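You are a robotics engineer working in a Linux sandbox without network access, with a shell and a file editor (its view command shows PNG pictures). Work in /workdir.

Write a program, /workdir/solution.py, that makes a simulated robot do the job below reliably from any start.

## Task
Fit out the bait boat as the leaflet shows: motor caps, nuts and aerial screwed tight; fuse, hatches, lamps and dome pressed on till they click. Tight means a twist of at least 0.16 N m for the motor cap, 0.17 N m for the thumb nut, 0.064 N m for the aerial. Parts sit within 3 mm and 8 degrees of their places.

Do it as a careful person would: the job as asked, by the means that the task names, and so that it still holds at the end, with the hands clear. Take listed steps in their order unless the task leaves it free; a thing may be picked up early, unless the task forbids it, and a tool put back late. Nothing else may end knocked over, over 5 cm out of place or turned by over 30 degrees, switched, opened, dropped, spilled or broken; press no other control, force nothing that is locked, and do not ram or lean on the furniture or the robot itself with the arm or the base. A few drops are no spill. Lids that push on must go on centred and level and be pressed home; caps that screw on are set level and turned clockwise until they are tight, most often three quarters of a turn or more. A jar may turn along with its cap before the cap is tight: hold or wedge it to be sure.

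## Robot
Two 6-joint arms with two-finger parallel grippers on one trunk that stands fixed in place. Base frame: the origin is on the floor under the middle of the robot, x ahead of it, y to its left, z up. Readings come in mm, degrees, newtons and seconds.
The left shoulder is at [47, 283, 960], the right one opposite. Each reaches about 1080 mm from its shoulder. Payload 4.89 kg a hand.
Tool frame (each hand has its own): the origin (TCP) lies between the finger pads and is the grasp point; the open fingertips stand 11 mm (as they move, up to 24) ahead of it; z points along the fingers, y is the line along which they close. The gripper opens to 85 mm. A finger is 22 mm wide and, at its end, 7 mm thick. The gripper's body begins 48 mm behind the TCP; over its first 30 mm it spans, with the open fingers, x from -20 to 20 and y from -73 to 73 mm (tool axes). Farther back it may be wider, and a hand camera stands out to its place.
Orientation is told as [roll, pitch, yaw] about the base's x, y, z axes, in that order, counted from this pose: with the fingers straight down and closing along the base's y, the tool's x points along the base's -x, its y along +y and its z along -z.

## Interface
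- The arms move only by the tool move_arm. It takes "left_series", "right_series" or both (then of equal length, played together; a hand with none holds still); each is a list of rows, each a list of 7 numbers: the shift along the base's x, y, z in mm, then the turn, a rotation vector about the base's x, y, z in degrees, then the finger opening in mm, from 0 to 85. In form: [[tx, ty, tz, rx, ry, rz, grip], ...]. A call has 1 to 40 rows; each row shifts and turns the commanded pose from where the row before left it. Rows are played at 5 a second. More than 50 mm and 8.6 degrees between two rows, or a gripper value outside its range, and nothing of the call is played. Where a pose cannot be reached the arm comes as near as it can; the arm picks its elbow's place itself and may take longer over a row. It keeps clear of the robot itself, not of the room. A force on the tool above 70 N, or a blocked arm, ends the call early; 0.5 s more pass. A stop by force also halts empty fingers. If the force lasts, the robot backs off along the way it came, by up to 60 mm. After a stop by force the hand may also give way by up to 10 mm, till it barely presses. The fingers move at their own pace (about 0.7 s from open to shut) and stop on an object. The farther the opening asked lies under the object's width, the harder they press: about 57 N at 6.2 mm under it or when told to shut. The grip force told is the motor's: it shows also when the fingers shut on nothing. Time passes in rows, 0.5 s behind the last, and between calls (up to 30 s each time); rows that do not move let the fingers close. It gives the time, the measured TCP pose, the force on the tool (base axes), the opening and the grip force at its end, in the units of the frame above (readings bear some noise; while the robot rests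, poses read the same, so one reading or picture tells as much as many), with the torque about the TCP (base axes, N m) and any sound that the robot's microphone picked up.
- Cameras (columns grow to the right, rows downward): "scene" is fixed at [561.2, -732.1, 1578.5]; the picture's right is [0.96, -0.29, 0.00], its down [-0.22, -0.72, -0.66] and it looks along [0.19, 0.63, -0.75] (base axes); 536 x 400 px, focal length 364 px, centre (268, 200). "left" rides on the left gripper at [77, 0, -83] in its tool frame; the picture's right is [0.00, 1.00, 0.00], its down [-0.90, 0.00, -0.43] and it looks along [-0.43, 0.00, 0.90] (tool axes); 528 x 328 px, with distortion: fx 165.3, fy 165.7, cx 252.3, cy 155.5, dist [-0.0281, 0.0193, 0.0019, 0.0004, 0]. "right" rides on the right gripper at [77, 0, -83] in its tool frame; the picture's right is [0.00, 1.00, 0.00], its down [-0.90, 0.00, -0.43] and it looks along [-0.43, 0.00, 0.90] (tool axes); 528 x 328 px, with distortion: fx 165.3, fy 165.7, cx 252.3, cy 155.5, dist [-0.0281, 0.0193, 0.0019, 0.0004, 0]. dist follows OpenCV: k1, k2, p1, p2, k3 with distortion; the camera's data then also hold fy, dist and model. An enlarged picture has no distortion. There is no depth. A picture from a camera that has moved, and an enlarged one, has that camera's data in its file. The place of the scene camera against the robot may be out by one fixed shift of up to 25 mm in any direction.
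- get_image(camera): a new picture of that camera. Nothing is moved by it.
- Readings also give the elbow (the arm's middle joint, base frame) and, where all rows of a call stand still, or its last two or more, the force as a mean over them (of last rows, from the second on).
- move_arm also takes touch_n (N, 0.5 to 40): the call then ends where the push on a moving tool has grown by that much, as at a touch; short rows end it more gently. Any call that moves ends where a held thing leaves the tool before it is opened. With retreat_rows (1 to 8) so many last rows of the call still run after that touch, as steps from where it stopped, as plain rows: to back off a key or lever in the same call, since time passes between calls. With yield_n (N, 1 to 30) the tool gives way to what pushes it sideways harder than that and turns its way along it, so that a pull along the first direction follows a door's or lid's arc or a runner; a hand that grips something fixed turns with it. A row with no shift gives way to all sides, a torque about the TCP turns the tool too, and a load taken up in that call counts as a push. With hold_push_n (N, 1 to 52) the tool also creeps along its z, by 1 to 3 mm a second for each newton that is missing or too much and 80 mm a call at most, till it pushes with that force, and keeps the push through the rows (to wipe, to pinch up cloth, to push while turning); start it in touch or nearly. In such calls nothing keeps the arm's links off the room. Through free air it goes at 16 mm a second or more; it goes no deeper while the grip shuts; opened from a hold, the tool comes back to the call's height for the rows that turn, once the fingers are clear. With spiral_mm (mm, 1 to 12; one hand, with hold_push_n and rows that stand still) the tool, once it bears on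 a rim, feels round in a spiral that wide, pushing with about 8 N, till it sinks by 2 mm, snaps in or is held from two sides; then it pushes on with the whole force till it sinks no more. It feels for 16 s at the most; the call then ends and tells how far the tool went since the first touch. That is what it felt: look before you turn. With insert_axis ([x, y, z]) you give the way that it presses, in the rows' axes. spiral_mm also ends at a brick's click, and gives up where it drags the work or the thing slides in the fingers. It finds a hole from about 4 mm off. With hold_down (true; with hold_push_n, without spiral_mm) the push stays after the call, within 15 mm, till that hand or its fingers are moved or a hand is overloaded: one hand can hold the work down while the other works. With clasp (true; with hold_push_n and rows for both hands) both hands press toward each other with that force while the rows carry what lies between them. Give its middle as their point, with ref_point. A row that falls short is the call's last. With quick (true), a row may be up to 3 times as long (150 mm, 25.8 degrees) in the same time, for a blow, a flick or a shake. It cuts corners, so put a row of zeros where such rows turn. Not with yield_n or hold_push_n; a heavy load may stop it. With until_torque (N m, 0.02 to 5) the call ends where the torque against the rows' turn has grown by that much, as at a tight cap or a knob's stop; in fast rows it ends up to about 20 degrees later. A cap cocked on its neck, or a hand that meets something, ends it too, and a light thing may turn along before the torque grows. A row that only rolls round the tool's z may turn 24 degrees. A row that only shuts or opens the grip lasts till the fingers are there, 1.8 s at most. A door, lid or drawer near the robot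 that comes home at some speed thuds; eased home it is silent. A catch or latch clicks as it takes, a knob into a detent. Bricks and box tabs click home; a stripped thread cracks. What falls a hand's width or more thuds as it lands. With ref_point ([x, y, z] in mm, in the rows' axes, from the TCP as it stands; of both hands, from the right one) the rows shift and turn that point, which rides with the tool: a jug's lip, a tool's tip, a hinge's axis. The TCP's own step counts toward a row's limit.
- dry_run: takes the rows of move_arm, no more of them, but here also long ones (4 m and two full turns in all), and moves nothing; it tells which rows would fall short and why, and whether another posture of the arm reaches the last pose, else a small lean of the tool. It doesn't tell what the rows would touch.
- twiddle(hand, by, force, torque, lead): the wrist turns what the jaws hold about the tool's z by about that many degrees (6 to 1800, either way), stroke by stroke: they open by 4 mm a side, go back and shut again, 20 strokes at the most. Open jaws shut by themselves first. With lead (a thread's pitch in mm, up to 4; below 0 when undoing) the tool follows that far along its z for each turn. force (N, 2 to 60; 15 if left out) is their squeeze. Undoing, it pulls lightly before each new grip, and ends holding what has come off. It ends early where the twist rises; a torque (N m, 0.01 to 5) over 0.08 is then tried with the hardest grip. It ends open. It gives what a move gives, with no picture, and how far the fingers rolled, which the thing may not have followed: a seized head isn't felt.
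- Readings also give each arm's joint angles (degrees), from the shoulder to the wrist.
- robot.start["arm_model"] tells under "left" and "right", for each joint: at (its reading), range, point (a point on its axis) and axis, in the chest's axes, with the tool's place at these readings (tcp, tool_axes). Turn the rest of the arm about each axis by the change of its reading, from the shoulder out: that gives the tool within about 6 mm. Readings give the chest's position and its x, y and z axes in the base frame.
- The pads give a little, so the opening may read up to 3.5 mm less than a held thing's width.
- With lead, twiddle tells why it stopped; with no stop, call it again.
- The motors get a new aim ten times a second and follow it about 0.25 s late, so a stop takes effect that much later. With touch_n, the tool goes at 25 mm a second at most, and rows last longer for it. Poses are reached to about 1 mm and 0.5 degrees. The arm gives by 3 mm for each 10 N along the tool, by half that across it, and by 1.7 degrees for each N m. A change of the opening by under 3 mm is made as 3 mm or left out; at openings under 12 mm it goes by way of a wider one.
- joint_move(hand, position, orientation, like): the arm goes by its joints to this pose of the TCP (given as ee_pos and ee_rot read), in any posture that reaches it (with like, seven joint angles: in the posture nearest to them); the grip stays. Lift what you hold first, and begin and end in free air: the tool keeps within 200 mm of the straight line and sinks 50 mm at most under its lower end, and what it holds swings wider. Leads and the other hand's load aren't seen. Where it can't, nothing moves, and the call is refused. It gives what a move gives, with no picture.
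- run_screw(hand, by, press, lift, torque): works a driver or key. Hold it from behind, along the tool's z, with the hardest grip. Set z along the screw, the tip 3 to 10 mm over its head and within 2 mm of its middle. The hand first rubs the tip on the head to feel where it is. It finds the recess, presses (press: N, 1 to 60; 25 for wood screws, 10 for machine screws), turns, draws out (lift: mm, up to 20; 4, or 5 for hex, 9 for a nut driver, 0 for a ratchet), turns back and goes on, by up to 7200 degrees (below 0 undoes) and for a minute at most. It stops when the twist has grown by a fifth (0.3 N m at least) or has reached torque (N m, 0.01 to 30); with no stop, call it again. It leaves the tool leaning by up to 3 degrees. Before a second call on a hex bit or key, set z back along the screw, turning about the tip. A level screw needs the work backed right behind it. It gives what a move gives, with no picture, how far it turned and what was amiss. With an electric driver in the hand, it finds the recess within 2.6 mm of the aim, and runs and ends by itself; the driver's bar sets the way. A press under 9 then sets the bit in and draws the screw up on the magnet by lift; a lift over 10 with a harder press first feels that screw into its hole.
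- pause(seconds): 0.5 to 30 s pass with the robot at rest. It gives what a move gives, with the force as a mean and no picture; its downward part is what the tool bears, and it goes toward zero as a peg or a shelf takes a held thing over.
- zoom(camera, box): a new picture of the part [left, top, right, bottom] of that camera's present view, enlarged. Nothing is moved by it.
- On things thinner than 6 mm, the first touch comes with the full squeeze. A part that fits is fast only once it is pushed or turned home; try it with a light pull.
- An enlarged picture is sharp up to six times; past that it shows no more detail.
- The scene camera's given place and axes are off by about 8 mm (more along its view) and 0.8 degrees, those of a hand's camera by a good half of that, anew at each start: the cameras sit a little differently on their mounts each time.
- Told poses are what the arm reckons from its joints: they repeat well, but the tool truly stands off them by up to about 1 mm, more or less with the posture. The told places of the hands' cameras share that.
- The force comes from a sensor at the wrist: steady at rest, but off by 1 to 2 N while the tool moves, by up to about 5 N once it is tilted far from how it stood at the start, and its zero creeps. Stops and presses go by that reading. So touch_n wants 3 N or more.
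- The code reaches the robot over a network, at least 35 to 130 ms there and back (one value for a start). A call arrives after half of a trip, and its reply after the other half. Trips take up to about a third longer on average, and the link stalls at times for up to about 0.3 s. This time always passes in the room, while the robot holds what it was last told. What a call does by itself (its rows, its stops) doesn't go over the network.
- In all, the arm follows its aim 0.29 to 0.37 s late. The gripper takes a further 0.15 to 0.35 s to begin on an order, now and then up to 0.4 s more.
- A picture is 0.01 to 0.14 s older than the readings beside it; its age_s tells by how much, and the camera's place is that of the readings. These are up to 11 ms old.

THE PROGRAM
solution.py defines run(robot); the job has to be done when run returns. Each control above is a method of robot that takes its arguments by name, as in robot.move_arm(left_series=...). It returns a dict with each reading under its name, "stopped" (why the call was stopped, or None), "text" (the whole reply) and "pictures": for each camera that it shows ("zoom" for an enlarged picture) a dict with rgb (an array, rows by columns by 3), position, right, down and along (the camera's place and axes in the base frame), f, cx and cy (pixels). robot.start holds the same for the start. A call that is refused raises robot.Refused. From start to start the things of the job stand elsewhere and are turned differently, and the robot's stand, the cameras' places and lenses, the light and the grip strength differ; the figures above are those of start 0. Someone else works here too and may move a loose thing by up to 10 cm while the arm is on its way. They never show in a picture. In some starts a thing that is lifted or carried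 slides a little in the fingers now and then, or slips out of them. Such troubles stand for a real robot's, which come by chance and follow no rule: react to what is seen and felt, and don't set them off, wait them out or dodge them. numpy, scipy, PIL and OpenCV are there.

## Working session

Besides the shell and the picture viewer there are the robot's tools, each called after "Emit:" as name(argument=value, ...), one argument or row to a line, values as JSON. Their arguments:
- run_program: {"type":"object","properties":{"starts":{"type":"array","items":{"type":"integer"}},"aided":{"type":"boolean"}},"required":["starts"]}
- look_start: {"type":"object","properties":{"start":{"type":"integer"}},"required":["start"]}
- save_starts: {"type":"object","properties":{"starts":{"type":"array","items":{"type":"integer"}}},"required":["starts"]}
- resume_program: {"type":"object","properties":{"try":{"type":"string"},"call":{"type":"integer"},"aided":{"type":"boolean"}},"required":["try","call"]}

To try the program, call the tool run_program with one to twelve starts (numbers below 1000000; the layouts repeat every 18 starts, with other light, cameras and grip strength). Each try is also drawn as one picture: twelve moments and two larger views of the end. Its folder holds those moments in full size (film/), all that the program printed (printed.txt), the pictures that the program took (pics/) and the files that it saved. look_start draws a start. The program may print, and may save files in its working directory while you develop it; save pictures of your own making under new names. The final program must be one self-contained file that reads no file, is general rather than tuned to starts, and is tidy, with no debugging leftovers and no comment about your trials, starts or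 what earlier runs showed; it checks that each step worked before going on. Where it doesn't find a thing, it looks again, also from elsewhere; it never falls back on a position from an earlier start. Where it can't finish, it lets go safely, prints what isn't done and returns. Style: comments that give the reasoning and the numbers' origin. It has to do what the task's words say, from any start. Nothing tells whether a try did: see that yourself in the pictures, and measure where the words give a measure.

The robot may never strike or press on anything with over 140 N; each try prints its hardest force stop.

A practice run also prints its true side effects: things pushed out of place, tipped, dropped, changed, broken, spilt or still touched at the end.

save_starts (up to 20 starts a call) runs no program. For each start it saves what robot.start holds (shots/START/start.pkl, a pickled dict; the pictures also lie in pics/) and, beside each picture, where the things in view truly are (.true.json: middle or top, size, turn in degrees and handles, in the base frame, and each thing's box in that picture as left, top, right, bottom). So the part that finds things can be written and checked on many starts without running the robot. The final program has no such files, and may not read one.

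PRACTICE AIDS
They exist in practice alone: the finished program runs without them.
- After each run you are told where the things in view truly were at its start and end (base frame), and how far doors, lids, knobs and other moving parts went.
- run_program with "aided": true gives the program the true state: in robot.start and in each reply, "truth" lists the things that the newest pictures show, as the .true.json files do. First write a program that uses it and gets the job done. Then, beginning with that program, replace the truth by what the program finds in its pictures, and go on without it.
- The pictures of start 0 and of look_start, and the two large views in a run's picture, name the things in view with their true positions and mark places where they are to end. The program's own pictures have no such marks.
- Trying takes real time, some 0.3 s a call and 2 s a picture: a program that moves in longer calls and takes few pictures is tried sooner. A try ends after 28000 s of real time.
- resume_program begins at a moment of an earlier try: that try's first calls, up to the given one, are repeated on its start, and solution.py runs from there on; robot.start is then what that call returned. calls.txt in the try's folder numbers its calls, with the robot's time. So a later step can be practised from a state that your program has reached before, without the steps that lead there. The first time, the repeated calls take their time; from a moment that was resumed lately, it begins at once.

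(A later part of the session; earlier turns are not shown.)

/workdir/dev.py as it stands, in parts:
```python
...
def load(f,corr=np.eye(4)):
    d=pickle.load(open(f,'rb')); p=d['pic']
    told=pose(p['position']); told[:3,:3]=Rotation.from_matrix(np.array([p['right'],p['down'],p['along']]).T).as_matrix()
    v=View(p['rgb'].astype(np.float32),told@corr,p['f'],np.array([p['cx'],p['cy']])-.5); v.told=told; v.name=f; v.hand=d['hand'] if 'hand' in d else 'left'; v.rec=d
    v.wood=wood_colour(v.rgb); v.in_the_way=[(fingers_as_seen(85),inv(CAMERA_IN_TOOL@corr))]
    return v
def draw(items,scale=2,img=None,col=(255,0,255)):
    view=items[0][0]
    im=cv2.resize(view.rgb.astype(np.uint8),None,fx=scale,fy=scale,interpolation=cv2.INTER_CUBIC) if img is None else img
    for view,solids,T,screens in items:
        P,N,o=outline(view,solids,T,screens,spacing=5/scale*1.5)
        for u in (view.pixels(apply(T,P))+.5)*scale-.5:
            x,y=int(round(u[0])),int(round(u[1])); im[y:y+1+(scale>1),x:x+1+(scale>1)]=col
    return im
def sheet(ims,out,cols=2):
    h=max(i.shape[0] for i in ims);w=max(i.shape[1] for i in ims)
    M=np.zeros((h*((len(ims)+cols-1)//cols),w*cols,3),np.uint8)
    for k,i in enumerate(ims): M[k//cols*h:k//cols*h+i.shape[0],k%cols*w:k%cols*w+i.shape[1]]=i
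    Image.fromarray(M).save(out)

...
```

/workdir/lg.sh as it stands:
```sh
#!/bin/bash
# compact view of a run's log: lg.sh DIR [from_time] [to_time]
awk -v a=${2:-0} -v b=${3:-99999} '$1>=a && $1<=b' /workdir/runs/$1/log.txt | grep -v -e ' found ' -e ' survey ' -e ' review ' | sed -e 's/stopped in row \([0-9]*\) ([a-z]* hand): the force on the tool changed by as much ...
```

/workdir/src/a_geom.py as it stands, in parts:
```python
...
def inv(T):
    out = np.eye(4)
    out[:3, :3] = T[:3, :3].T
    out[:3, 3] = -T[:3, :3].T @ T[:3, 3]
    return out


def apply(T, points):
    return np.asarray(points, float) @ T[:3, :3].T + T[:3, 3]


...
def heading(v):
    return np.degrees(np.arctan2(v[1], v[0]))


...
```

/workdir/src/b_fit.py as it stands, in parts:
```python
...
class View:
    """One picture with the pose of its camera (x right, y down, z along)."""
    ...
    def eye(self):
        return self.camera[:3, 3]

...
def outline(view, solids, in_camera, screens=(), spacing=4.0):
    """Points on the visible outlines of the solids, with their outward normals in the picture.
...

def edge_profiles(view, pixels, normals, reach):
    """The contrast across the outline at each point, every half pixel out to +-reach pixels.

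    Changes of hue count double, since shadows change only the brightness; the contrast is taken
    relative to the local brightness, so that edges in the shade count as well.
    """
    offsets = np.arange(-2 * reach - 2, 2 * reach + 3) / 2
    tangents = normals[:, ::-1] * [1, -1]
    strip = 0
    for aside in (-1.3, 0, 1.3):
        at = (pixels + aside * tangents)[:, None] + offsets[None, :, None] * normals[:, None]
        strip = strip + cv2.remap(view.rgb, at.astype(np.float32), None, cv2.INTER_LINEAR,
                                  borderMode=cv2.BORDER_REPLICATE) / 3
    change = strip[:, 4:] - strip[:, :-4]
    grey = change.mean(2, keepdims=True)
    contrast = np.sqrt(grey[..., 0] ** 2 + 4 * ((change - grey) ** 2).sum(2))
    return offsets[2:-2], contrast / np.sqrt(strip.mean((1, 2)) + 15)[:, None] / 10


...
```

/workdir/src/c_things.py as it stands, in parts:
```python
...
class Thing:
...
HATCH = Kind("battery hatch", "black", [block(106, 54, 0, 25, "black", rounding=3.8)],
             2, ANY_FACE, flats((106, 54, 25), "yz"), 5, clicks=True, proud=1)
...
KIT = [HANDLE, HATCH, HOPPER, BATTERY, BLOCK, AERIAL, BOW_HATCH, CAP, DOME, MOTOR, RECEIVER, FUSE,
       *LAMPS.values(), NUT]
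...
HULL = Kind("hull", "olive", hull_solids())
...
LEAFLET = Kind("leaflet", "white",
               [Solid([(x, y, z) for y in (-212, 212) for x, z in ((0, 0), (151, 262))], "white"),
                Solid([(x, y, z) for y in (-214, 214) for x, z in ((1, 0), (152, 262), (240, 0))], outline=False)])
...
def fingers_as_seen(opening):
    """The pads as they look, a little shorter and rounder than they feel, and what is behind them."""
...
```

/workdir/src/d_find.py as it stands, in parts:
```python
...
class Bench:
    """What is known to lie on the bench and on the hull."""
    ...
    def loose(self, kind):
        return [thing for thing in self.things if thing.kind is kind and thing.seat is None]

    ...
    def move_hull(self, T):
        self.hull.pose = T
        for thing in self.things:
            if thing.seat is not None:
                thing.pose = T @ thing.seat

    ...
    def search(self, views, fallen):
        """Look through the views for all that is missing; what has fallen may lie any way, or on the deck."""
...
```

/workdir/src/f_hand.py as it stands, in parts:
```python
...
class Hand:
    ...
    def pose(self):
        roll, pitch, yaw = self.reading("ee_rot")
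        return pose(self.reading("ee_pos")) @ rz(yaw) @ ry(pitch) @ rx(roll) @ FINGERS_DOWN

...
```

```bash
cd /workdir && ./lg.sh 012_start2; ./lg.sh 012_start4
```

```text
 0.0 key 544.2 
 9.2 hull guess 0.54 [705.91 -27.04 830. ] [v001]
 36.4 calibrated left 0 0.95 [2.27 3.34 -5.88 -0.37 0.1 0.18 -1.53 9.61 3.17 0.09] [2.87 2.87 -6.01 -0.44 0.02 0.16 -1.54 9.6 3.21 0.07] [v002][v003][v004][v005][v006][v007]
 68.7 calibrated right 0 0.96 [3.25 -1.39 6.35 0.14 0.01 -0.11 -0.46 0.23 -0.8 -0.13] [2.37 -1.79 6.37 0.08 0.13 -0.06 -0.46 0.25 -0.87 -0.12] [v008][v009][v010][v011][v012][v013]
 68.7 aerial on block 0.88 
 68.7 MOVE fuse right cost 12.6 to seat lean 45 45 [601.31 -535.11 744.85] 
 99.3 seen [601.88 -534.05 744.85] [0.6 1.01 0. ] -0.9 [v014]
 107.2 came down [0.17 -0.23 -1.01] 53 [1.5 -1.4 1.1] None 
 108.8 gripped 28.8 for 29 [1.2 -1.8 1.1] 
 113.3 load [-0.99 0.14 -0.08 -0.06 1.67 0.05] 0.92 (0, 0, 0) [v015][v016]
 113.3 hull [-0.61 -0.23 0.1 -0.04] 0.87 (0, 0, 0) 
 117.0 touched [-0.07 -0.1 4.68] [-0.13 -0.15 -0.02] entry 15.7 [1.5 0.9 -2.2] True 
 118.8 pushed 18 [715.1 -191.4 853.1] [0.3 -2.2 8.8] [] 
 120.7 pushed 32 [715.2 -193.4 847.3] [-9.4 1.4 34.2] [] 
 122.6 pushed 48 [715.4 -193.7 846.7] [-10.6 4.6 49.4] ['heard: snap'] 
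 124.4 eased [715.1 -192.4 849. ] [0.5 -2.1 6.3] [] 
 130.6 hull [-1.59 -1.39 -0.2 0.51] 0.89 (0, 0, 0) [v017]
 130.6 on seat fuse [-0.02 0.19 2.26] [0.17 0.01 -0.18] 0.97 
 130.6 MOVE receiver right cost 0.3 to seat lean 0 0 [692.23 -393.54 756.35] 
 134.2 seen [692.16 -393.09 756.35] [-0.07 0.45 -0. ] 0.2 [v018]
 141.4 came down [-0.36 0.29 0.2 ] 58 [0.4 0.1 0.5] None 
 143.5 gripped 34.1 for 34 [0.5 0.2 0.3] 
 147.0 load [-1.09 0.19 1.17 0.09 -1.77 0.5 ] 0.72 (12, 4, 10) [v019][v020]
 147.0 hull [-0.2 0.09 0.31 0.01] 0.9 (0, 0, 0) 
 150.9 touched [0.16 -0.77 -4. ] [-0.47 -0.21 -0.04] entry 12.4 [0.1 -3.4 2. ] False 
 155.1 hull [0.07 0.01 0.22 0.01] 0.96 (0, 0, 0) [v021]
 155.1 on seat receiver [0.42 0.57 -3.4 ] [-0.57 0.46 -0.14] 1.0 
 155.1 MOVE bow hatch right cost 0.6 to seat lean 0 0 [878.49 -218.12 753.35] 
 159.7 seen [877.49 -217.23 753.35] [-1. 0.89 0. ] 0.1 [v022]
 166.9 came down [-0.19 -0.17 0.14] 96 [0.3 0.3 0.2] None 
 169.0 gripped 72.0 for 72 [0.2 0.3 0.5] 
 171.7 load [1.05 0.02 -1.05 0.06 -0.22 0.03] 0.87 (0, 0, 0) [v023][v024]
 171.7 hull [0.24 -0.46 -0.12 0.05] 0.95 (0, 0, 0) 
 175.9 touched [-0.68 0.16 2.47] [-0.26 -0.02 0.08] entry 23.5 [-2.7 -1.6 2.6] True 
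 177.8 pushed 18 [715.8 -188.4 854.6] [-5.9 -4. 16.2] [] 
 179.6 pushed 32 [715.9 -191.1 851.1] [-11.1 -13.5 29.1] [] 
 181.5 pushed 48 [716.8 -196. 842.7] [-12.7 -28.3 42.7] [] 
 183.3 eased [716.6 -188.2 849.6] [-0.3 -2.1 3.4] ['heard: snap'] 
 187.6 hull [-0.71 0.51 0.13 0.1 ] 0.96 (0, 0, 0) [v025]
 187.6 on seat bow hatch [-0.39 0.13 1.48] [0.11 0.06 -0.09] 0.85 
 187.6 MOVE hopper right cost 0.3 to seat lean 0 0 [534.23 -263.78 768.4 ] 
 191.7 seen [534.89 -263.01 768.4 ] [0.66 0.77 0. ] 0.0 [v026]
 197.5 came down [0.41 0.01 -0.47] 76 [0.5 -0.1 0.5] None 
 199.6 gripped 51.6 for 52 [0.4 -0.1 0.7] 
 206.1 load [-0.24 -0.06 3.02 -0.17 -1.46 -0.23] 0.72 (12, 4, 10) [v027][v028]
 206.1 hull [-0. 0.02 -0.43 -0.04] 0.78 (0, 0, 0) 
 210.6 touched [0.64 -0.09 -4.71] [-0.06 -0.27 -0.13] entry 18.4 [0.5 0. -0.3] False 
 214.4 hull [-0.04 0.04 0.2 0.01] 0.92 (0, 0, 0) [v029]
 214.4 on seat hopper [-0.14 0.67 -9.9 ] [1.19 0.77 0.21] 0.68 
 0.0 key 527.3 
 9.2 hull guess 0.43 [765.41 140.64 830. ] [v001]
 32.5 calibrated left 0 0.93 [-0.61 1. 0.06 -0.34 0.29 0.41 16.24 0.51 2.85 0.05] [-0.1 0.36 -0.43 -0.46 0.22 0.39 16.25 0.47 3.16 0.02] [v002][v003][v004][v005][v006][v007]
 62.8 calibrated right 0 0.95 [-2.18 -2.86 0.37 -0.07 0.53 0.09 -0.69 0.09 -0.84 -0.08] [-3.3 -2.82 -0.69 -0.13 0.69 0.11 -0.64 -0.06 0.09 -0.01] [v008][v009][v010][v011][v012][v013]
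 62.8 aerial on block 0.87 
 62.8 MOVE white lamp right cost 10.5 to seat lean 45 45 [641.4 -410.23 752. ] 
 93.5 seen [640.71 -410.77 752. ] [-0.64 -0.58 -0. ] -0.2 [v014]
 101.8 came down [0.43 0.59 0.2 ] 45.3 [-1.3 -1.4 1. ] None 
 104.0 gripped 20.8 for 21.3 [-1.8 -1.6 1.4] 
 112.2 load [-1.55 -0.33 -0.6 -0. 2.94 0.03] 0.57 (12, 4, 10) [v015][v016]
 112.2 hull [0.65 0.47 0.3 0.02] 0.84 (0, 0, 0) 
 116.1 touched [-0.18 -0.02 1.24] [0.06 0.02 -0.15] entry 9.7 [-0.5 -1.6 2.2] True 
 118.0 pushed 18 [765.8 275.2 859.8] [-6.7 -10.8 15.5] [] 
 119.9 pushed 32 [766. 278. 857.7] [-7.6 -11.6 28.2] ['heard: snap'] 
 121.8 eased [765.8 275.6 858.9] [-0.1 -0.6 1.5] [] 
 129.4 hull [-1.84 -1.34 -0.06 -0.64] 0.94 (0, 0, 0) [v017]
 129.4 on seat white lamp [0.22 -0.01 0.07] [0.02 -0.48 0.02] 0.98 
 129.4 MOVE green lamp right cost 10.7 to seat lean 45 45 [741.98 -191.15 752. ] 
 137.6 seen [742.95 -191.12 752. ] [-0.28 -1.71 0. ] 8.5 [v018]
 146.0 came down [-0.3 0.05 -0.4 ] 45.3 [0.6 -0.2 1.9] None 
 148.2 gripped 20.8 for 21.3 [0.5 -0.4 1.9] 
 154.6 load [-0.38 0.02 0.74 0.08 0.34 -0.13] 0.86 (0, 0, 0) [v019][v020]
 154.6 hull [0.13 -0.76 -0.17 0.18] 0.88 (0, 0, 0) 
 158.3 touched [-0.54 0.35 1.02] [0.11 -0.25 0.19] entry 9.7 [0.8 -0.2 1.2] True 
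 160.2 pushed 18 [684.4 43. 861.1] [-3.9 3. 17.1] ['heard: snap'] 
 162.1 eased [684.5 42.9 861.2] [0.4 -0.1 2.8] [] 
 167.7 hull [0.19 0.48 0.26 -0.2 ] 0.89 (0, 0, 0) [v021]
 167.7 on seat green lamp [-0.56 0.43 1.32] [0.36 0.75 -0. ] 0.88 
 167.7 MOVE red lamp right cost 10.7 to seat lean 45 45 [638.63 -209.65 752. ] 
 172.3 seen [638.43 -209.78 752. ] [-0.25 0.49 -0. ] 2.5 [v022]
 181.6 came down [0.52 0. -0.1 ] 45.3 [-1.1 -1.1 -0.1] None 
 183.1 gripped 21.3 for 21.3 [-1.1 -1.3 -0.1] 
 188.6 load [1.92 -1.01 -0.08 0.05 -3.95 0.13] 0.91 (0, 0, 0) [v023][v024]
 188.6 hull [-0.11 0.05 -0.03 -0.03] 0.89 (0, 0, 0) 
 192.8 touched [0.04 0.03 0.69] [0.15 -0.22 -0.05] entry 9.7 [-0.2 -0.1 1.4] True 
 194.7 pushed 18 [824.2 37.4 858.5] [-5.8 1.9 17.2] [] 
 196.7 pushed 32 [826.4 36. 856.8] [-9.2 1.6 29.5] ['heard: snap'] 
 198.6 eased [824.9 36.8 857.8] [2.6 1.7 2.2] [] 
 203.5 hull [4.3 -2.19 -0.01 0.94] 0.52 (7, 7, 3) [v025]
 203.5 on seat red lamp [1.03 1.65 -0.83] [-0.08 0.11 -0.04] 0.85 
 203.5 MOVE aerial left cost 5.1 to seat lean 15 15 [664.59 -344.78 817.75] 
 218.8 seen [665.03 -345.59 817.75] [0.45 -0.82 -0. ] -0.0 [v026]
 224.2 came down [-0.07 -0.03 0.48] 31.8 [-0.1 0.5 -0.5] None 
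 225.7 gripped 8.4 for 7.8 [-0.2 0.5 -0.3] 
 230.9 load [-0.82 -0.02 0.98 -0.28 1.58 0.08] 0.81 (0, 0, 0) [v027][v028]
 230.9 hull [-0.12 -1.39 2.18 0.98] 0.88 (0, 0, 0) 
 234.5 touched [0.86 1.79 0.98] [0.38 -0.2 0.35] entry 9.6 [1.6 3.3 0.4] True 
 239.0 hull [-1.59 -2.76 -0. -2.86] 0.85 (0, 0, -3) [v029]
 239.0 on seat aerial [-0.47 2.51 2.97] [1.3 -0.66 0.01] 0.8 
 239.0 screw grip left 120 5.0 43.0 
 248.2 came down [-0.35 -0.15 -0.38] 31.8 [0.2 0.2 -0.1] None 
 265.3 twist 0 [0.95 2.85 -0.68] [0. 0.2 0. ] [-0.03 -0.01 -0.01] ['fingers rolled: 120.0', 'strokes: 3'] 
 282.1 twist 120 [0.25 3.85 -0.98] [-0.1 0.4 -0.2] [-0.06 -0.02 -0.01] ['fingers rolled: 120.0', 'strokes: 3'] 
 298.9 twist 240 [0.05 3.65 -1.58] [-0.1 0.4 -0.4] [-0.06 0. -0.02] ['fingers rolled: 120.0', 'strokes: 3'] 
 316.9 twist 360 [0.15 4.25 -0.38] [-0.2 0.6 -0.1] [-0.1 -0.04 0. ] ['fingers rolled: 120.0', 'strokes: 3'] 
 333.8 twist 480 [0.55 3.75 -0.58] [-0.5 0.1 -0.3] [-0.03 -0.09 -0.02] ['fingers rolled: 120.0', 'strokes: 3'] 
 350.9 twist 600 [0.25 3.85 -0.98] [0.7 0.7 -0.5] [-0.1 0.09 -0.01] ['fingers rolled: 120.0', 'strokes: 3'] 
 368.3 twist 720 [-0.05 4.15 -1.38] [0. 0.5 -0.1] [-0.07 -0.01 -0.02] ['fingers rolled: 120.0', 'strokes: 3'] 
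 386.1 twist 840 [-0.35 4.35 -0.08] [0.5 0.8 -0.3] [-0.12 0.06 -0.02] ['fingers rolled: 120.0', 'strokes: 3'] 
 410.7 twist 960 [-0.35 4.35 -0.18] [0.1 0.7 -0.1] [-0.11 0.01 -0.01] ['fingers rolled: 100.0', 'strokes: 4', 'stopped: the twist at the wrist rose to the torque asked for'] 
 413.9 hull [-1.66 4.97 -1.88 1.55] 0.94 (0, 0, 0) [v030]
 413.9 on seat aerial [0.19 -0.09 -0.34] [-0.52 -0.49 0. ] 0.83 
```

```bash
cd /workdir && W=170 ./lg.sh 012_start3; for s in 1 2 3 4; do echo; python3 - <<EOF
import os,re
d='runs/012_start$s/'; t0=None; out=[]
for l in open(d+'log.txt'):
    m=re.search(r'\[(v\d+)\]',l)
    if m:
        t=os.path.getmtime(d+m.group(1)+'.pkl'); t0=t0 or t; out.append(f"{float(l.split()[0]):.0f}:{t-t0:.0f}")
print(' '.join(out[::3]+out[-1:]))
EOF
done; grep -h -A3 twiddle runs/008_start{19,37,55}/log.txt | cut -c1-150 | head -40
```

```text
 0.0 key 507.8 
 8.7 hull guess 0.59 [765.41 32.45 830. ] [v001]
 35.6 calibrated left 0 0.94 [1.27 4.56 3.23 0.1 -0.19 -0.08 8.78 1. 2.73 0.05] [1.96 4.14 3.01 0.03 -0.29 -0.09 8.78 0.98 2.85 0.02] [v002][v003][v004][v005][v006][v007]
 67.1 calibrated right 0 0.96 [0.21 -2.82 -9.38 0.27 -0.09 0.21 -1.32 -0.29 0.18 -0.05] [-1.03 -3.53 -9.02 0.19 0.07 0.28 -1.31 -0.19 -0.28 -0.04] [v008][v009][v010][v011
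 67.1 aerial on block 0.86 
 67.1 MOVE handle right cost 0.3 to seat lean 0 0 [587.75 16.25 778.08] 
 91.7 seen [587.67 17.56 778.08] [-0.08 1.31 -0. ] 0.0 [v014]
 97.1 came down [0.73 0.04 0.23] 42 [-0.1 0.2 -0.3] None 
 98.7 gripped 17.6 for 18 [0. 0.3 -0.3] 
 105.0 load [1.66 0.1 -2.75 -0.66 -0.67 0.94] 0.87 (0, 0, 0) [v015][v016]
 105.0 hull [-0.16 -0.34 -0.01 -0.04] 0.93 (0, 0, 0) 
 108.3 touched [-0.32 1.17 20.51] [0.02 0.15 0.23] entry 20.0 [-0.3 1.9 -0.7] True 
 116.8 spiral [-0.62 1.17 2.11] stopped in row 6 (right hand): it sank and bears again, or is held from two sides; the commanded pose is now the measured one ['the right 
 120.2 load [-1.58 0.05 0.89 -0.12 -2.63 0.09] 0.84 (0, 0, 0) [v017][v018]
 120.2 hull [-0.12 0.14 -0.14 -0.08] 0.94 (0, 0, 0) 
 123.6 touched [0.3 2.1 16.91] [-0.11 -0.07 0.24] entry 20.0 [-0.7 3.1 -1.3] True 
 130.3 spiral [1.4 6.1 11.31] stopped in row 6 (right hand): it sank and bears again, or is held from two sides; the commanded pose is now the measured one ['the right to
 133.7 load [-1.87 0.14 0.62 0.33 -3.87 -0.11] 0.86 (0, 0, 0) [v019][v020]
 133.7 hull [-0.09 0.04 -0.08 -0.02] 0.93 (0, 0, 0) 
 137.0 touched [0.01 1.29 17.49] [0.22 0.06 0.02] entry 20.0 [0.8 2.2 -0.4] True 
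 141.8 spiral [-0.79 6.49 10.49] stopped in row 6 (right hand): it sank and bears again, or is held from two sides; the commanded pose is now the measured one ['the right
 143.7 TROUBLE handle it doesn't go onto its seat 
 150.4 load [-2.47 -0.55 1.4 -1.16 -1.14 -1.01] 0.93 (0, 0, 0) [v021]
 153.3 set down [0.22 -0.54 -2.18] TOUCH 
 156.4 MOVE handle right cost 0.3 to seat lean 0 0 [587.67 17.56 778.08] 
 158.3 seen [587.85 16.45 778.08] [0.18 -1.11 -0. ] 0.2 [v022]
 163.7 came down [0.35 -0.05 0.23] 42 [0. 0.4 -0.2] None 
 165.2 gripped 17.6 for 18 [0. 0.5 0.1] 
 171.5 load [1.08 0.01 -1.74 -0.29 -0.62 0.46] 0.84 (0, 0, 0) [v023][v024]
 171.5 hull [0.34 -0.34 0.19 -0.01] 0.93 (0, 0, 0) 
 174.6 touched [-0.58 1.1 20.92] [-0.13 0.01 0.21] entry 20.0 [0. 2.4 -1.9] True 
 193.5 spiral [-1.08 0.1 1.52] None ['the right tool went since the first touch: [-1.0, 0.6, -1.3]'] 
 199.9 hull [-0.25 -0.81 0.11 -0.21] 0.94 (0, 0, 0) [v025]
 199.9 on seat handle [-0.07 -0.49 -0.66] [-0.67 -0.39 0.5 ] 0.91 
 199.9 MOVE thumb nut right cost 2.4 to seat lean 0 0 [663.27 -204.45 746.08] 
 206.1 seen [662.49 -204.36 746.08] [-0.78 0.09 -0. ] -0.0 [v026]
 214.2 came down [-0.59 0.06 -1.09] 48.4 [0.2 0.7 -0.1] None 
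 216.2 gripped 25.0 for 24.4 [0.3 0.9 0.5] 
 220.9 load [-2.54 -0.65 2.2 0.01 -1.58 -0. ] 0.54 (12, 4, 10) [v027][v028]
 220.9 hull [0.32 0.49 0.14 -0.04] 0.79 (0, 0, 0) 
 225.0 touched [-1.06 1.75 2.63] [0.07 0.42 0.11] entry 12.0 [-0.9 4.5 0.1] True 
 229.8 hull [0.32 -0.12 -0.27 0. ] 0.76 (0, 0, 0) [v029]
 229.8 on seat thumb nut [0.01 0.45 4.25] [0.12 0.06 0.02] 0.94 
 229.8 screw grip right 90 7.3 45.0 
 239.1 came down [0.12 0.18 -0.04] 48.4 [-0.2 0.2 0.1] None 
 254.7 twist 0 [-1.08 0.28 -0.04] [-0.2 0.2 -0.2] [-0.03 -0.03 -0.01] ['fingers rolled: 90.0', 'strokes: 2'] 
 269.6 twist 90 [-0.98 0.28 -0.44] [0.1 0.5 -0.5] [-0.07 0.01 -0.02] ['fingers rolled: 90.0', 'strokes: 2'] 
 291.5 twist 180 [-1.18 0.48 -1.54] [-0.3 0.2 -0.5] [-0.04 -0.05 -0.02] ['fingers rolled: 90.0', 'strokes: 2'] 
 308.6 twist 270 [-0.88 -0.32 0.66] [-0.5 -0.1 -0.4] [0.01 -0.07 -0.02] ['fingers rolled: 90.0', 'strokes: 2'] 
 324.2 twist 360 [-0.78 0.78 0.36] [0. -0.1 -0.4] [0. 0. -0.02] ['fingers rolled: 90.0', 'strokes: 2'] 
 346.6 twist 450 [-0.98 0.38 0.26] [0.1 0.4 -0.6] [-0.06 0. -0.02] ['fingers rolled: 90.0', 'strokes: 2'] 
 361.3 twist 540 [-1.68 -0.42 0.06] [-0.2 0.4 0. ] [-0.06 -0.03 -0.02] ['fingers rolled: 90.0', 'strokes: 2'] 
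 383.8 twist 630 [-1.48 0.08 -0.24] [-0.4 0.4 0. ] [-0.06 -0.07 -0.02] ['fingers rolled: 90.0', 'strokes: 2'] 
 398.8 twist 720 [-1.38 0.28 -0.54] [-0.6 -0.3 -0.2] [0.04 -0.1 -0.02] ['fingers rolled: 90.0', 'strokes: 2'] 
 422.1 twist 810 [-1.28 -0.32 -0.84] [-0.1 0.4 0.1] [-0.07 -0.02 -0.02] ['fingers rolled: 90.0', 'strokes: 2'] 
 437.1 twist 900 [-1.58 0.58 -1.14] [-0.7 0.1 -0.5] [-0.02 -0.11 -0.02] ['fingers rolled: 90.0', 'strokes: 2'] 
 454.4 twist 990 [-1.58 0.28 -0.54] [-0.7 0. -0.2] [-0.01 -0.09 -0.02] ['fingers rolled: 90.0', 'strokes: 2'] 
 469.6 twist 1080 [-1.58 0.48 -0.34] [0. 0.5 0. ] [-0.07 -0.01 -0.02] ['fingers rolled: 90.0', 'strokes: 2'] 
 492.1 twist 1170 [-1.58 0.18 -0.14] [-0.4 0. -0.6] [-0.01 -0.05 -0.02] ['fingers rolled: 90.0', 'strokes: 2'] 
 507.4 twist 1260 [-1.78 0.18 -0.44] [-0.2 0.3 -0.3] [-0.05 -0.02 -0.02] ['fingers rolled: 90.0', 'strokes: 2'] 
 530.2 twist 1350 [-1.98 0.18 -0.54] [-0.3 0.5 0. ] [-0.08 -0.03 -0.03] ['fingers rolled: 90.0', 'strokes: 2'] 
 545.2 twist 1440 [-2.08 0.38 -0.74] [0. -0.1 0. ] [0.01 0. -0.02] ['fingers rolled: 90.0', 'strokes: 2'] 
 567.6 twist 1530 [-2.28 0.68 -1.24] [-0.3 0.1 -0.4] [-0.02 -0.05 -0.02] ['fingers rolled: 90.0', 'strokes: 2'] 
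 584.4 twist 1620 [-2.28 -0.22 0.56] [-0.3 0.8 -0.3] [-0.12 -0.05 -0.02] ['fingers rolled: 90.0', 'strokes: 2'] 
 599.4 twist 1710 [-2.38 0.18 0.36] [0. 0.1 -0.1] [-0.03 -0.02 -0.02] ['fingers rolled: 90.0', 'strokes: 2'] 
 621.8 twist 1800 [-2.38 0.78 0.26] [-0.7 0.2 -0.4] [-0.03 -0.11 -0.02] ['fingers rolled: 90.0', 'strokes: 2'] 
 636.8 twist 1890 [-2.38 0.18 0.36] [-0.3 0. -0.6] [-0.02 -0.06 -0.03] ['fingers rolled: 90.0', 'strokes: 2'] 
 659.3 twist 1980 [-2.28 0.18 0.56] [-0.4 0.2 -0.3] [-0.05 -0.06 -0.02] ['fingers rolled: 90.0', 'strokes: 2'] 
 674.5 twist 2070 [-2.38 0.48 0.56] [-0.7 0.1 -0.1] [-0.04 -0.11 -0.03] ['fingers rolled: 90.0', 'strokes: 2'] 
 695.0 twist 2160 [-2.68 0.68 1.06] [-0.3 0.4 -0.5] [-0.06 -0.05 -0.02] ['fingers rolled: 9.0', 'strokes: 2', 'stopped: the twist at the wrist rose to the torque asked fo
 697.9 hull [-0.8 -1.43 -0.04 0.32] 0.81 (0, 0, 0) [v030]
 697.9 on seat thumb nut [-0.06 -0.02 -0.7 ] [-0.01 -0.1 -0.02] 0.91 
 697.9 MOVE dome right cost 7.5 to seat lean 30 30 [971.6 8.74 750.83] 
 702.3 seen [971.13 10.58 750.83] [-0.47 1.84 0. ] 0.0 [v031]
 710.3 came down [-0.34 -0.4 0.51] 61.5 [-0.7 -0.2 -0.2] None 
 712.4 gripped 37.4 for 37.5 [-0.6 -0.4 0.1] 
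 714.3 TROUBLE dome the dome slipped out of the fingers 
 716.0 looking for ['dome'] at [959.3 12.6 740.58] 
 726.3 MOVE dome right cost 16.2 to bench lean 10 10 [882.2 -93.17 750.83] [v032]
 739.4 seen [881.57 -93.33 750.83] [-0.63 -0.16 -0. ] 0.0 [v033]
 749.1 came down [-0.3 -0.91 -0.81] 63.0 [0. 0.2 0.5] None 
 751.2 gripped 37.4 for 39.0 [-0.1 0.1 0.8] 
 757.0 TROUBLE dome the dome slipped out of the fingers 
 758.7 looking for ['dome'] at [612.4 202.6 740.58] 
 763.6 MOVE dome right cost 1.7 to seat lean 0 0 [517.21 158.44 750.83] [v034]
 767.1 seen [516.71 157.79 750.83] [-0.5 -0.65 0. ] -0.0 [v035]
 774.9 came down [0.29 0.71 -0.34] 61.5 [-0.2 0.5 0. ] None 
 776.5 gripped 37.8 for 37.5 [-0.5 0.4 0.4] 
 781.4 load [0.23 -0.74 0.43 0.58 5.54 0. ] 0.73 (12, 4, 10) [v036][v037]
 781.4 hull [0.73 7.74 -1.01 1.35] 0.63 (7, 7, 3) 
 790.2 touched [-0.44 0.91 2.88] [-0.02 -0.22 -0.15] entry 7.8 [-1.5 0.1 2.1] True 
 792.0 pushed 18 [693.7 187.5 858.8] [-3.3 -1.5 17.5] [] 
 793.9 pushed 32 [693.2 187.5 858.2] [-6.6 -4.7 31.9] ['heard: snap'] 
 795.8 eased [693.2 187.4 858.2] [-1.2 3.1 1. ] [] 
 799.8 hull [0.88 -3.12 0.63 -1.07] 0.89 (0, 0, 0) [v038]
 799.8 on seat dome [-0.02 -0.21 0.54] [-0.07 0.09 -0.02] 0.96 

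9:0 17:25 37:80 51:120 71:178 112:343 143:467 236:835 261:908 283:981 312:1079 329:1151

9:0 17:22 36:75 49:111 69:164 113:346 147:493 160:536 188:644 206:707 214:745

9:0 16:22 36:76 49:114 67:167 105:326 134:467 158:557 200:720 221:787 702:2923 764:3104 781:3160 800:3246

9:0 17:23 32:67 47:108 63:152 112:351 155:517 172:579 204:703 231:794 414:1492
twiddle {'by': 720, 'force': 20, 'torque': 0.22, 'lead': 1.5} left [714.0, 76.8, 887.6] [0.2, -0.8, 0.8] F [0.0, 0.5, -1.0] T [-0.07, -0.01, -0.01] w 
    >> fingers rolled: 720.0
    >> strokes: 6
twiddle {'by': 720, 'force': 20, 'torque': 0.22, 'lead': 1.5} left [713.8, 77.5, 889.9] [1.1, 0.5, -113.6] F [0.2, 0.7, -0.6] T [-0.12, 0.02, -0.01] w
    >> fingers rolled: 433.0
    >> strokes: 6
    >> stopped: the grip shut on nothing
twiddle {'by': 720, 'force': 20, 'torque': 0.22, 'lead': 1.5} left [713.7, 77.6, 890.4] [1.0, 0.5, -113.6] F [-0.2, 1.0, -0.5] T [-0.14, -0.02, 0.0] w
    >> fingers rolled: 0.0
    >> strokes: 0
    >> stopped: the jaws are shut, and hold nothing
--
twiddle {'by': 720, 'force': 20, 'torque': 0.09, 'lead': 1} left [790.8, 143.6, 952.7] [0.2, -0.2, -0.4] F [0.0, -0.2, 0.2] T [0.02, 0.01, 0.02] w 13.
    >> stops so far: 2, the hardest at 70 N
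    >> fingers rolled: 720.0
    >> strokes: 6
twiddle {'by': 720, 'force': 20, 'torque': 0.09, 'lead': 1} left [790.7, 143.3, 951.7] [0.2, -0.2, -95.7] F [-0.1, -0.4, 0.4] T [0.05, -0.02, -0.01] w
    >> stops so far: 2, the hardest at 70 N
    >> fingers rolled: 466.0
    >> strokes: 5
```

```bash
cd /workdir && cat >> dev.py <<'EOF'
KINDS={k.name:k for k in KIT+[HULL,LEAFLET]}
def rec(run,n):
    d=pickle.load(open(f'/workdir/runs/{run}/v{n:03d}.pkl','rb'))
    rgb=cv2.imdecode(np.frombuffer(d['png'],np.uint8),1)[...,::-1].astype(np.float32)
    v=View(np.ascontiguousarray(rgb),d['told']@d['mount'],d['f'],d['centre']); v.told,v.tool,v.opening,v.wood,v.d=d['told'],d['tool'],d['opening'],d['wood'],d
    tool=inv(v.camera)@v.tool; v.in_the_way=[(fingers_as_seen(v.opening),tool)]
    if d['load']: v.in_the_way.append((KINDS[d['load']].solids,tool@d['held']))
    B=Bench(d['things'][0][1]); B.level=d['level']; B.extent=d['extent']; v.carried=None
    for name,T,seat,c in d['things'][1:]:
        t=Thing(KINDS[name],T); t.seat=seat; B.things.append(t)
        if c: v.carried=t
    v.bench=B
    return v
def overlay(v,scale=1):
    S=v.in_the_way+[(t.kind.solids,inv(v.camera)@t.pose) for t in v.bench.things if t is not v.carried and t.kind is not LEAFLET]
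    return draw([(v,s,T,S) for s,T in S if s is not v.in_the_way[0][0]],scale)
def gamma(v,g=.7):
    v.rgb=(255*(v.rgb/255)**g).astype(np.float32); return v
EOF
cat > sv.py <<'EOF'
exec(open('/workdir/dev.py').read())
ims=[]
for a in sys.argv[1:]:
    if '_' in a: run=a; continue
    v=gamma(rec(run,int(a.rstrip('r')))); im=v.rgb.astype(np.uint8) if a.endswith('r') else overlay(v)
    cv2.putText(im,a,(4,14),0,.5,(255,255,0),1); ims.append(im)
sheet(ims,'/workdir/v/a.png',2 if len(ims)<5 else 3)
EOF
python3 sv.py 012_start1 30 32 33 012_start3 16 18 28
```

```text
(no output)
```

View /workdir/v/a.png

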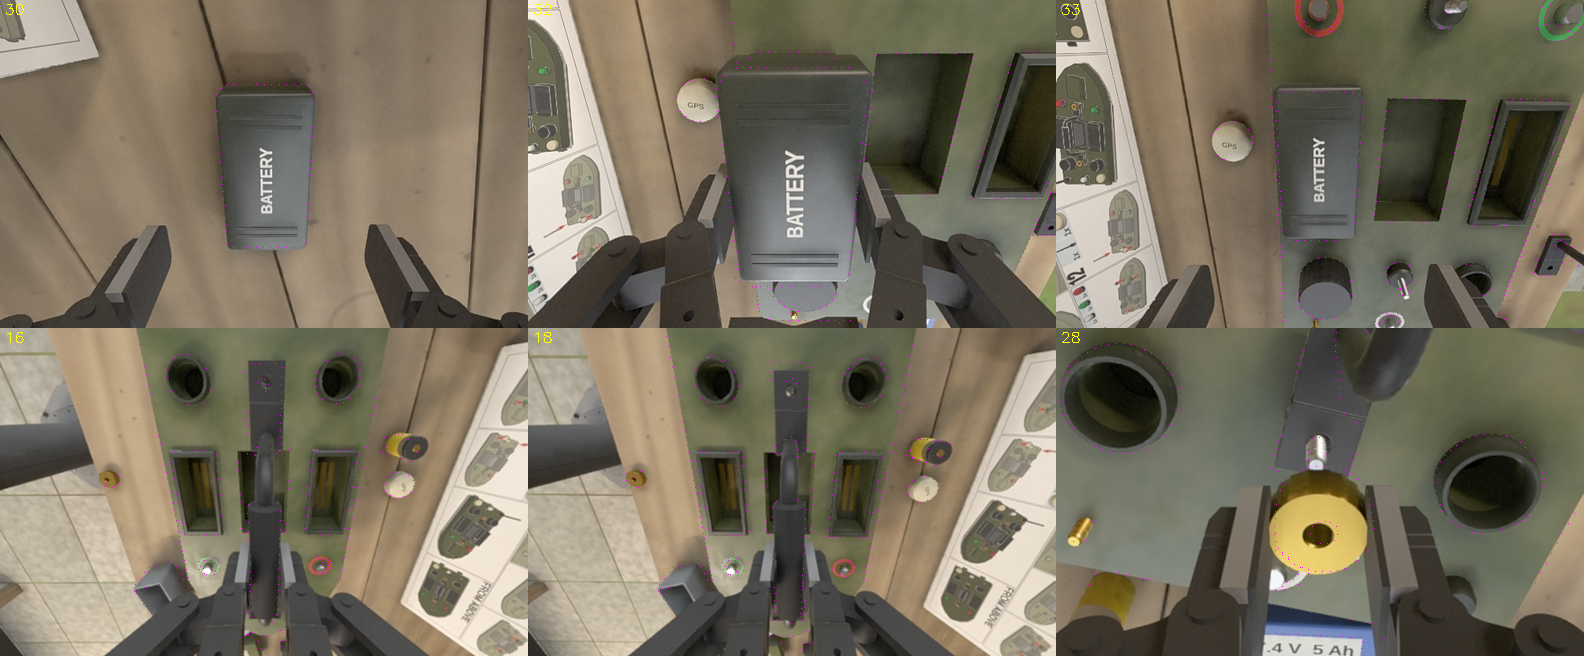

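```bash
cd /workdir && python3 sv.py 012_start4 25 27 29 012_start3 31 33 37r; python3 - <<'EOF'
exec(open('/workdir/dev.py').read())
v=rec('012_start3',16); print(v.d['truth'][:2])
EOF
```

```text
[{'name': 'drive motor', 'centre': [844.0, 305.0, 767.0], 'size': [28.0, 28.0, 55.0], 'yaw': 141.0, 'tilt': 0, 'foot_top_z': [740.0, 795.0]}, {'name': 'battery pack', 'centre': [1018.0, 231.0, 766.0], 'size': [85.0, 34.0, 52.0], 'yaw': 165.0, 'tilt': 0, 'foot_top_z': [740.0, 792.0]}]
```

View /workdir/v/a.png

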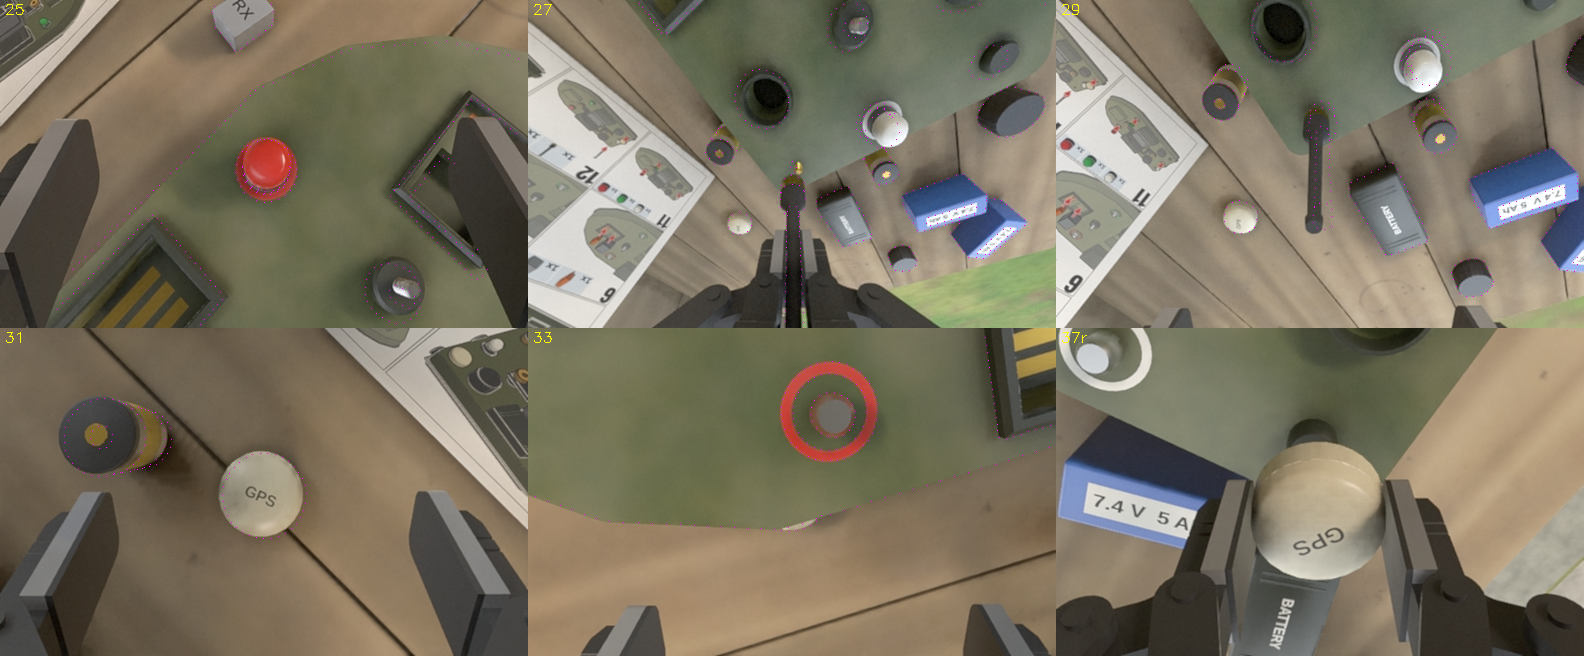

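```bash
cd /workdir && python3 - <<'EOF'
def sub(f,a,b):
    s=open(f).read(); assert a in s,(f,a); open(f,'w').write(s.replace(a,b,1))
s=open('src/b_fit.py').read()
s=s[:s.index('def edge_profiles')]+'''def contrast_of(change, brightness):
    """How strong a change of colour is as an edge.  Changes of hue count double, since shadows change only
    the brightness; the contrast is relative to the local brightness, so that edges in the shade count as well."""
    grey = change.mean(-1, keepdims=True)
    return np.sqrt(grey[..., 0] ** 2 + 4 * ((change - grey) ** 2).sum(-1)) / np.sqrt(brightness + 15) / 10


def clearness(contrast):
    return np.clip((contrast - 0.04) / 0.12, 0, 1)  # the grain stays under 0.04


def nearest_edges(view, pixels, normals, reach):
    """For each point: how far out along its normal the best edge within reach lies, and how clear it is."""
    offsets = np.arange(-2 * reach - 2, 2 * reach + 3) / 2
    tangents = normals[:, ::-1] * [1, -1]
    strip = 0
    for aside in (-1.3, 0, 1.3):
        at = (pixels + aside * tangents)[:, None] + offsets[None, :, None] * normals[:, None]
        strip = strip + cv2.remap(view.rgb, at.astype(np.float32), None, cv2.INTER_LINEAR,
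                                  borderMode=cv2.BORDER_REPLICATE) / 3
    offsets, contrast = offsets[2:-2], contrast_of(strip[:, 4:] - strip[:, :-4], strip.mean((1, 2))[:, None])
    middle = contrast[:, 1:-1]
    peaks = (middle >= contrast[:, :-2]) & (middle > contrast[:, 2:])
    worth = peaks * np.sqrt(middle) * np.exp(-0.5 * (offsets[1:-1] / (0.7 * reach)) ** 2)
    k, rows = worth.argmax(1) + 1, np.arange(len(pixels))
    a, b, c = contrast[rows, k - 1], contrast[rows, k], contrast[rows, k + 1]
    fine = np.clip(0.5 * (a - c) / np.minimum(a - 2 * b + c, -1e-6), -0.5, 0.5)
    return offsets[k] + fine / 2, clearness(b) * peaks.any(1)


@functools.lru_cache(16)
def edge_maps(view):
    """For a loose and a strict tolerance, and for 12 directions of the normal: how clear an edge lies near each pixel."""
    smooth = cv2.GaussianBlur(view.rgb, (0, 0), 0.8)
    across, down = (cv2.Sobel(smooth, -1, *order) / 4 for order in ((1, 0), (0, 1)))
    brightness = cv2.blur(smooth.mean(2), (7, 7))
    angles = np.radians(np.arange(0, 180, 15))
    contrast = np.array([contrast_of(np.cos(a) * across + np.sin(a) * down, brightness) for a in angles], np.float32)
    strongest, maps = contrast.max(0), []
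    for a, own in zip(angles, contrast):
        step = np.round([np.sin(a), np.cos(a)]).astype(int)
        ridge = (own >= np.roll(own, step, (0, 1))) & (own >= np.roll(own, -step, (0, 1))) & (own > 0.9 * strongest)
        edges = (clearness(own) * ridge).astype(np.float32)
        maps.append([cv2.GaussianBlur(cv2.dilate(edges, np.ones((n, n))), (0, 0), n / 3) for n in (5, 3)])
    return np.array(maps).swapaxes(0, 1)


def outlines(scene, x):
    """For each item of the scene: its view, its outline's pixels and normals, and how they move with the numbers."""
    nudged = [scene(x + 0.01 * e) for e in np.eye(len(x))]
    for i, (view, solids, in_camera, screens) in enumerate(scene(x)):
        points, normals, _ = outline(view, solids, in_camera, screens)
        if len(points):
            pixels = view.pixels(apply(in_camera, points))
            moves = np.array([view.pixels(apply(other[i][2], points)) - pixels for other in nudged]) / 0.01
            yield view, pixels, normals, moves


def fit(scene, start, spread, reaches=(8, 5, 3, 2, 2), expected=None):
    """Adjust numbers till model outlines lie on the pictures' edges (robust Gauss-Newton).

    scene(x) gives a list of (view, solids, pose in the camera's frame, screens); spread is how far
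    each number may be off what is expected, which is the start unless given.  Returns the numbers
    and the share of the outline that lies within a pixel and a half of a clear edge.
    """
    x, spread, share = np.array(start, float), np.maximum(spread, 1e-3), 0.0
    expected = x if expected is None else expected
    for reach in reaches:
        found = [((moves * normals).sum(2).T, *nearest_edges(view, pixels, normals, reach))
                 for view, pixels, normals, moves in outlines(scene, x)]
        if not found:
            break
        slopes, gaps, clear = map(np.concatenate, zip(*found))
        step = np.zeros(len(x))
        for width in np.geomspace(1.2 * reach, max(0.3 * reach, 0.8), 6):
            # Neighbouring points share their errors, so each counts as good to 2 pixels only.
            weight = clear / (1 + ((gaps - slopes @ step) / width) ** 2) ** 2 / 2.0 ** 2
            step = np.linalg.solve((slopes.T * weight) @ slopes + np.diag(spread ** -2),
                                   (slopes.T * weight) @ gaps - (x - expected) / spread ** 2)
        x = x + step
        share = float(np.mean(clear * (np.abs(gaps - slopes @ step) < 1.5)))
    return x, share


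def seek(scene, spread):
    """Like fit, for numbers near zero, but it first tries thousands of them: the nearest edge may be a rib
    or a shadow, while only the true pose has edges all round."""
    spread, chance = np.array(spread, float), np.random.default_rng(0)
    expected = np.zeros(len(spread))
    parts = list(outlines(scene, expected))
    count = sum(len(pixels) for _, pixels, _, _ in parts)
    if not count:
        return expected, 0.0
    some = np.s_[::count // 400 + 1]

    def unlikely(x):
        return 0.006 * ((x / np.maximum(spread, 1e-3)) ** 2).sum(-1)

    def ranked(tries, strict):
        values = []
        for view, pixels, normals, moves in parts:
            at = np.clip(np.round(pixels[some] + np.tensordot(tries, moves[:, some], 1)), 0, view.size - 1).astype(int)
            direction = np.round(heading(normals[some].T) / 15).astype(int) % 12
            values.append(edge_maps(view)[strict][direction, at[..., 1], at[..., 0]])
        return tries[np.argsort(unlikely(tries) - np.hstack(values).mean(1))]

    tries = chance.normal(size=(4000, len(spread))) * spread * chance.uniform(0.1, 1.6, (4000, 1))
    for strict, scatter in ((0, 0.25), (0, 0.15), (1, 0.08)):
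        tries = np.repeat(ranked(tries, strict)[:40], 30, 0)
        tries += chance.normal(size=tries.shape) * spread * scatter
    found = [fit(scene, x, spread, (3, 2, 2), expected) for x in (expected, ranked(tries, 1)[0])]
    return max(found, key=lambda pair: pair[1] - unlikely(pair[0]))
'''
open('src/b_fit.py','w').write(s)
EOF
cat > t17.py <<'EOF'
exec(open('dev.py').read())
import time
def hull_scene(B,views):
    hull=B.hull.pose; fitted=[(HULL.solids,np.eye(4))]+[(t.kind.solids,t.seat) for t in B.things if t.seat is not None]
    def scene(x):
        items=[]
        for view in views:
            T=inv(view.camera)@hull@pose(x[:3],(0,0,x[3])); screens=view.in_the_way+[(s,T@seat) for s,seat in fitted]
            items+=[(view,s,T@seat,screens) for s,seat in fitted]
        return items
    return scene
ims=[]
for run,ns in [('012_start4',(25,)),('012_start4',(27,28)),('012_start4',(29,)),('012_start4',(30,)),('012_start3',(36,37)),('012_start3',(38,)),('012_start3',(27,28)),('012_start2',(27,28))]:
    V=[rec(run,n) for n in ns]; B=V[0].bench; t=time.time()
    sc=hull_scene(B,V); x,sh=seek(sc,(4,4,1,1.5)); T=B.hull.pose@pose(x[:3],(0,0,x[3])); print(run,ns,x,round(sh,2),T[:3,3],heading(T[:3,0]).round(2),round(time.time()-t,2))
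    B.move_hull(T); ims.append(overlay(gamma(V[0])))
v=rec('012_start1',30); t=min(v.bench.loose(HATCH),key=lambda t:np.linalg.norm(t.middle[:2]-[904,288]))
x,sh=seek(lambda x:[(v,HATCH.solids,inv(v.camera)@nudged(t.pose,t.middle,x),v.in_the_way)],(4,4,0,0,0,5)); print(x,sh)
v=rec('012_start1',32); held=v.d['held']; tool=inv(v.camera)@v.tool; mid=apply(held,HATCH.middle)
x,sh=seek(lambda x:[(v,HATCH.solids,tool@nudged(held,mid,x),v.in_the_way[:1])],(3,.6,3,1,4,1)); print(x,sh)
sheet(ims[:4],'v/a.png',2)
EOF
python3 t17.py
```

```text
012_start4 (25,) [ 3.25 -2.73 -0.67  1.94] 0.8 [761.96 122.79 832.87] -88.71 0.37
012_start4 (27, 28) [-0.13 -1.43  2.15  0.97] 0.87 [761.05 121.86 835.68] -88.74 0.5
012_start4 (29,) [-1.84  2.62 -0.95 -0.93] 0.83 [763.68 123.75 834.76] -89.66 0.29
012_start4 (30,) [-1.71  4.98 -1.83  1.55] 0.91 [763.33 124.95 833.88] -90.04 0.37
012_start3 (36, 37) [1.56 3.93 0.34 0.15] 0.79 [767.75  23.87 832.82] -89.93 0.5
012_start3 (38,) [ 0.92 -3.16  0.75 -1.08] 0.9 [768.43  23.69 832.23] -89.82 0.32
012_start3 (27, 28) [ 0.31  0.49  0.14 -0.04] 0.79 [765.37  24.95 832.79] -90.41 0.64
012_start2 (27, 28) [ 0.01  0.02 -0.42 -0.04] 0.78 [714.31 -22.25 832.37] -89.45 0.71
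[ 0.25  1.62  0.    0.   -0.   -0.56] 0.91936194896698
[-1.44  0.66  0.78  0.07  3.7   0.12] 0.7999523878097534
```

```bash
cd /workdir && cat > t18.py <<'EOF'
exec(open('t17.py').read().split('ims=[]')[0])
v=rec('012_start1',32); held=v.d['held']; tool=inv(v.camera)@v.tool; mid=apply(held,HATCH.middle)
print([u for u in v.d['truth'] if u['name']=='battery hatch'], apply(v.tool,mid), v.tool[:3,0])
sc=lambda x:[(v,HATCH.solids,tool@nudged(held,mid,x),v.in_the_way[:1])]
ims=[]
for x0 in ([-1.44,.66,.78,0,3.7,0],[-5,0,0,0,0,0]):
    x,sh=fit(sc,x0,(3,.6,3,1,4,1),(3,2,2)); print(x,sh); ims.append(draw(sc(x),2)[:,250:800])
for ns in [(27,28),(29,),(30,)]:
    V=[rec('012_start4',n) for n in ns]; B=V[0].bench; H=B.hull.pose
    sc2=lambda x:[(w,HULL.solids,inv(w.camera)@H@pose(x[:3],x[3:]),w.in_the_way) for w in V]
    x,sh=seek(sc2,(4,4,2,1.5,1.5,1.5)); T=H@pose(x[:3],x[3:]); print(ns,x,sh,T[:3,3],heading(T[:3,0]))
    x,sh=seek(lambda x:sc2(np.r_[x[:2],832.4-H[2,3],0,0,x[2]]),(4,4,1.5)); T=H@pose((*x[:2],0),(0,0,x[2])); print('   fixed z',x,sh,T[:3,3],heading(T[:3,0]))
    if ns==(27,28): ims.append(draw(sc2(np.r_[x[:2],832.4-H[2,3],0,0,x[2]])[:1],2)[:,300:1056])
Image.fromarray(np.hstack(ims)).save('v/a.png')
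EOF
python3 t18.py
```

```text
[{'name': 'battery hatch', 'centre': [787.0, -30.0, 886.0], 'size': [106.0, 54.0, 25.0], 'yaw': -90.0, 'tilt': 0, 'foot_top_z': [873.0, 899.0]}, {'name': 'battery hatch', 'centre': [830.0, -342.0, 752.0], 'size': [106.0, 54.0, 25.0], 'yaw': -120.0, 'tilt': 0, 'foot_top_z': [740.0, 765.0]}] [787.7  -24.77 887.47] [ 0.   -1.    0.01]
[-1.46  0.72  0.83  0.12  3.65  0.07] 0.7884203791618347
[-4.68  0.15  0.77  0.04 -0.43  0.12] 0.47680068016052246
(27, 28) [-0.11 -1.85  0.02  0.27  0.92  0.82] 0.7748916149139404 [760.63 121.84 833.55] -88.88920168681115
   fixed z [-0.92 -1.18  1.22] 0.6474608182907104 [761.31 122.66 833.53] -88.495464429691
(29,) [-1.82 -1.93 -0.46 -0.55 -0.2  -2.55] 0.5931673645973206 [759.13 123.63 835.25] -91.28430533269486
   fixed z [-2.43 -1.8  -2.45] 0.5852229595184326 [759.25 124.24 835.71] -91.18986976673308
(30,) [-1.48  5.01 -2.17  0.06 -0.26  1.56] 0.8395892977714539 [763.35 124.72 833.54] -90.03349216314034
   fixed z [-1.27  5.11  1.59] 0.832658052444458 [763.44 124.5  835.71] -90.0042636980611
```

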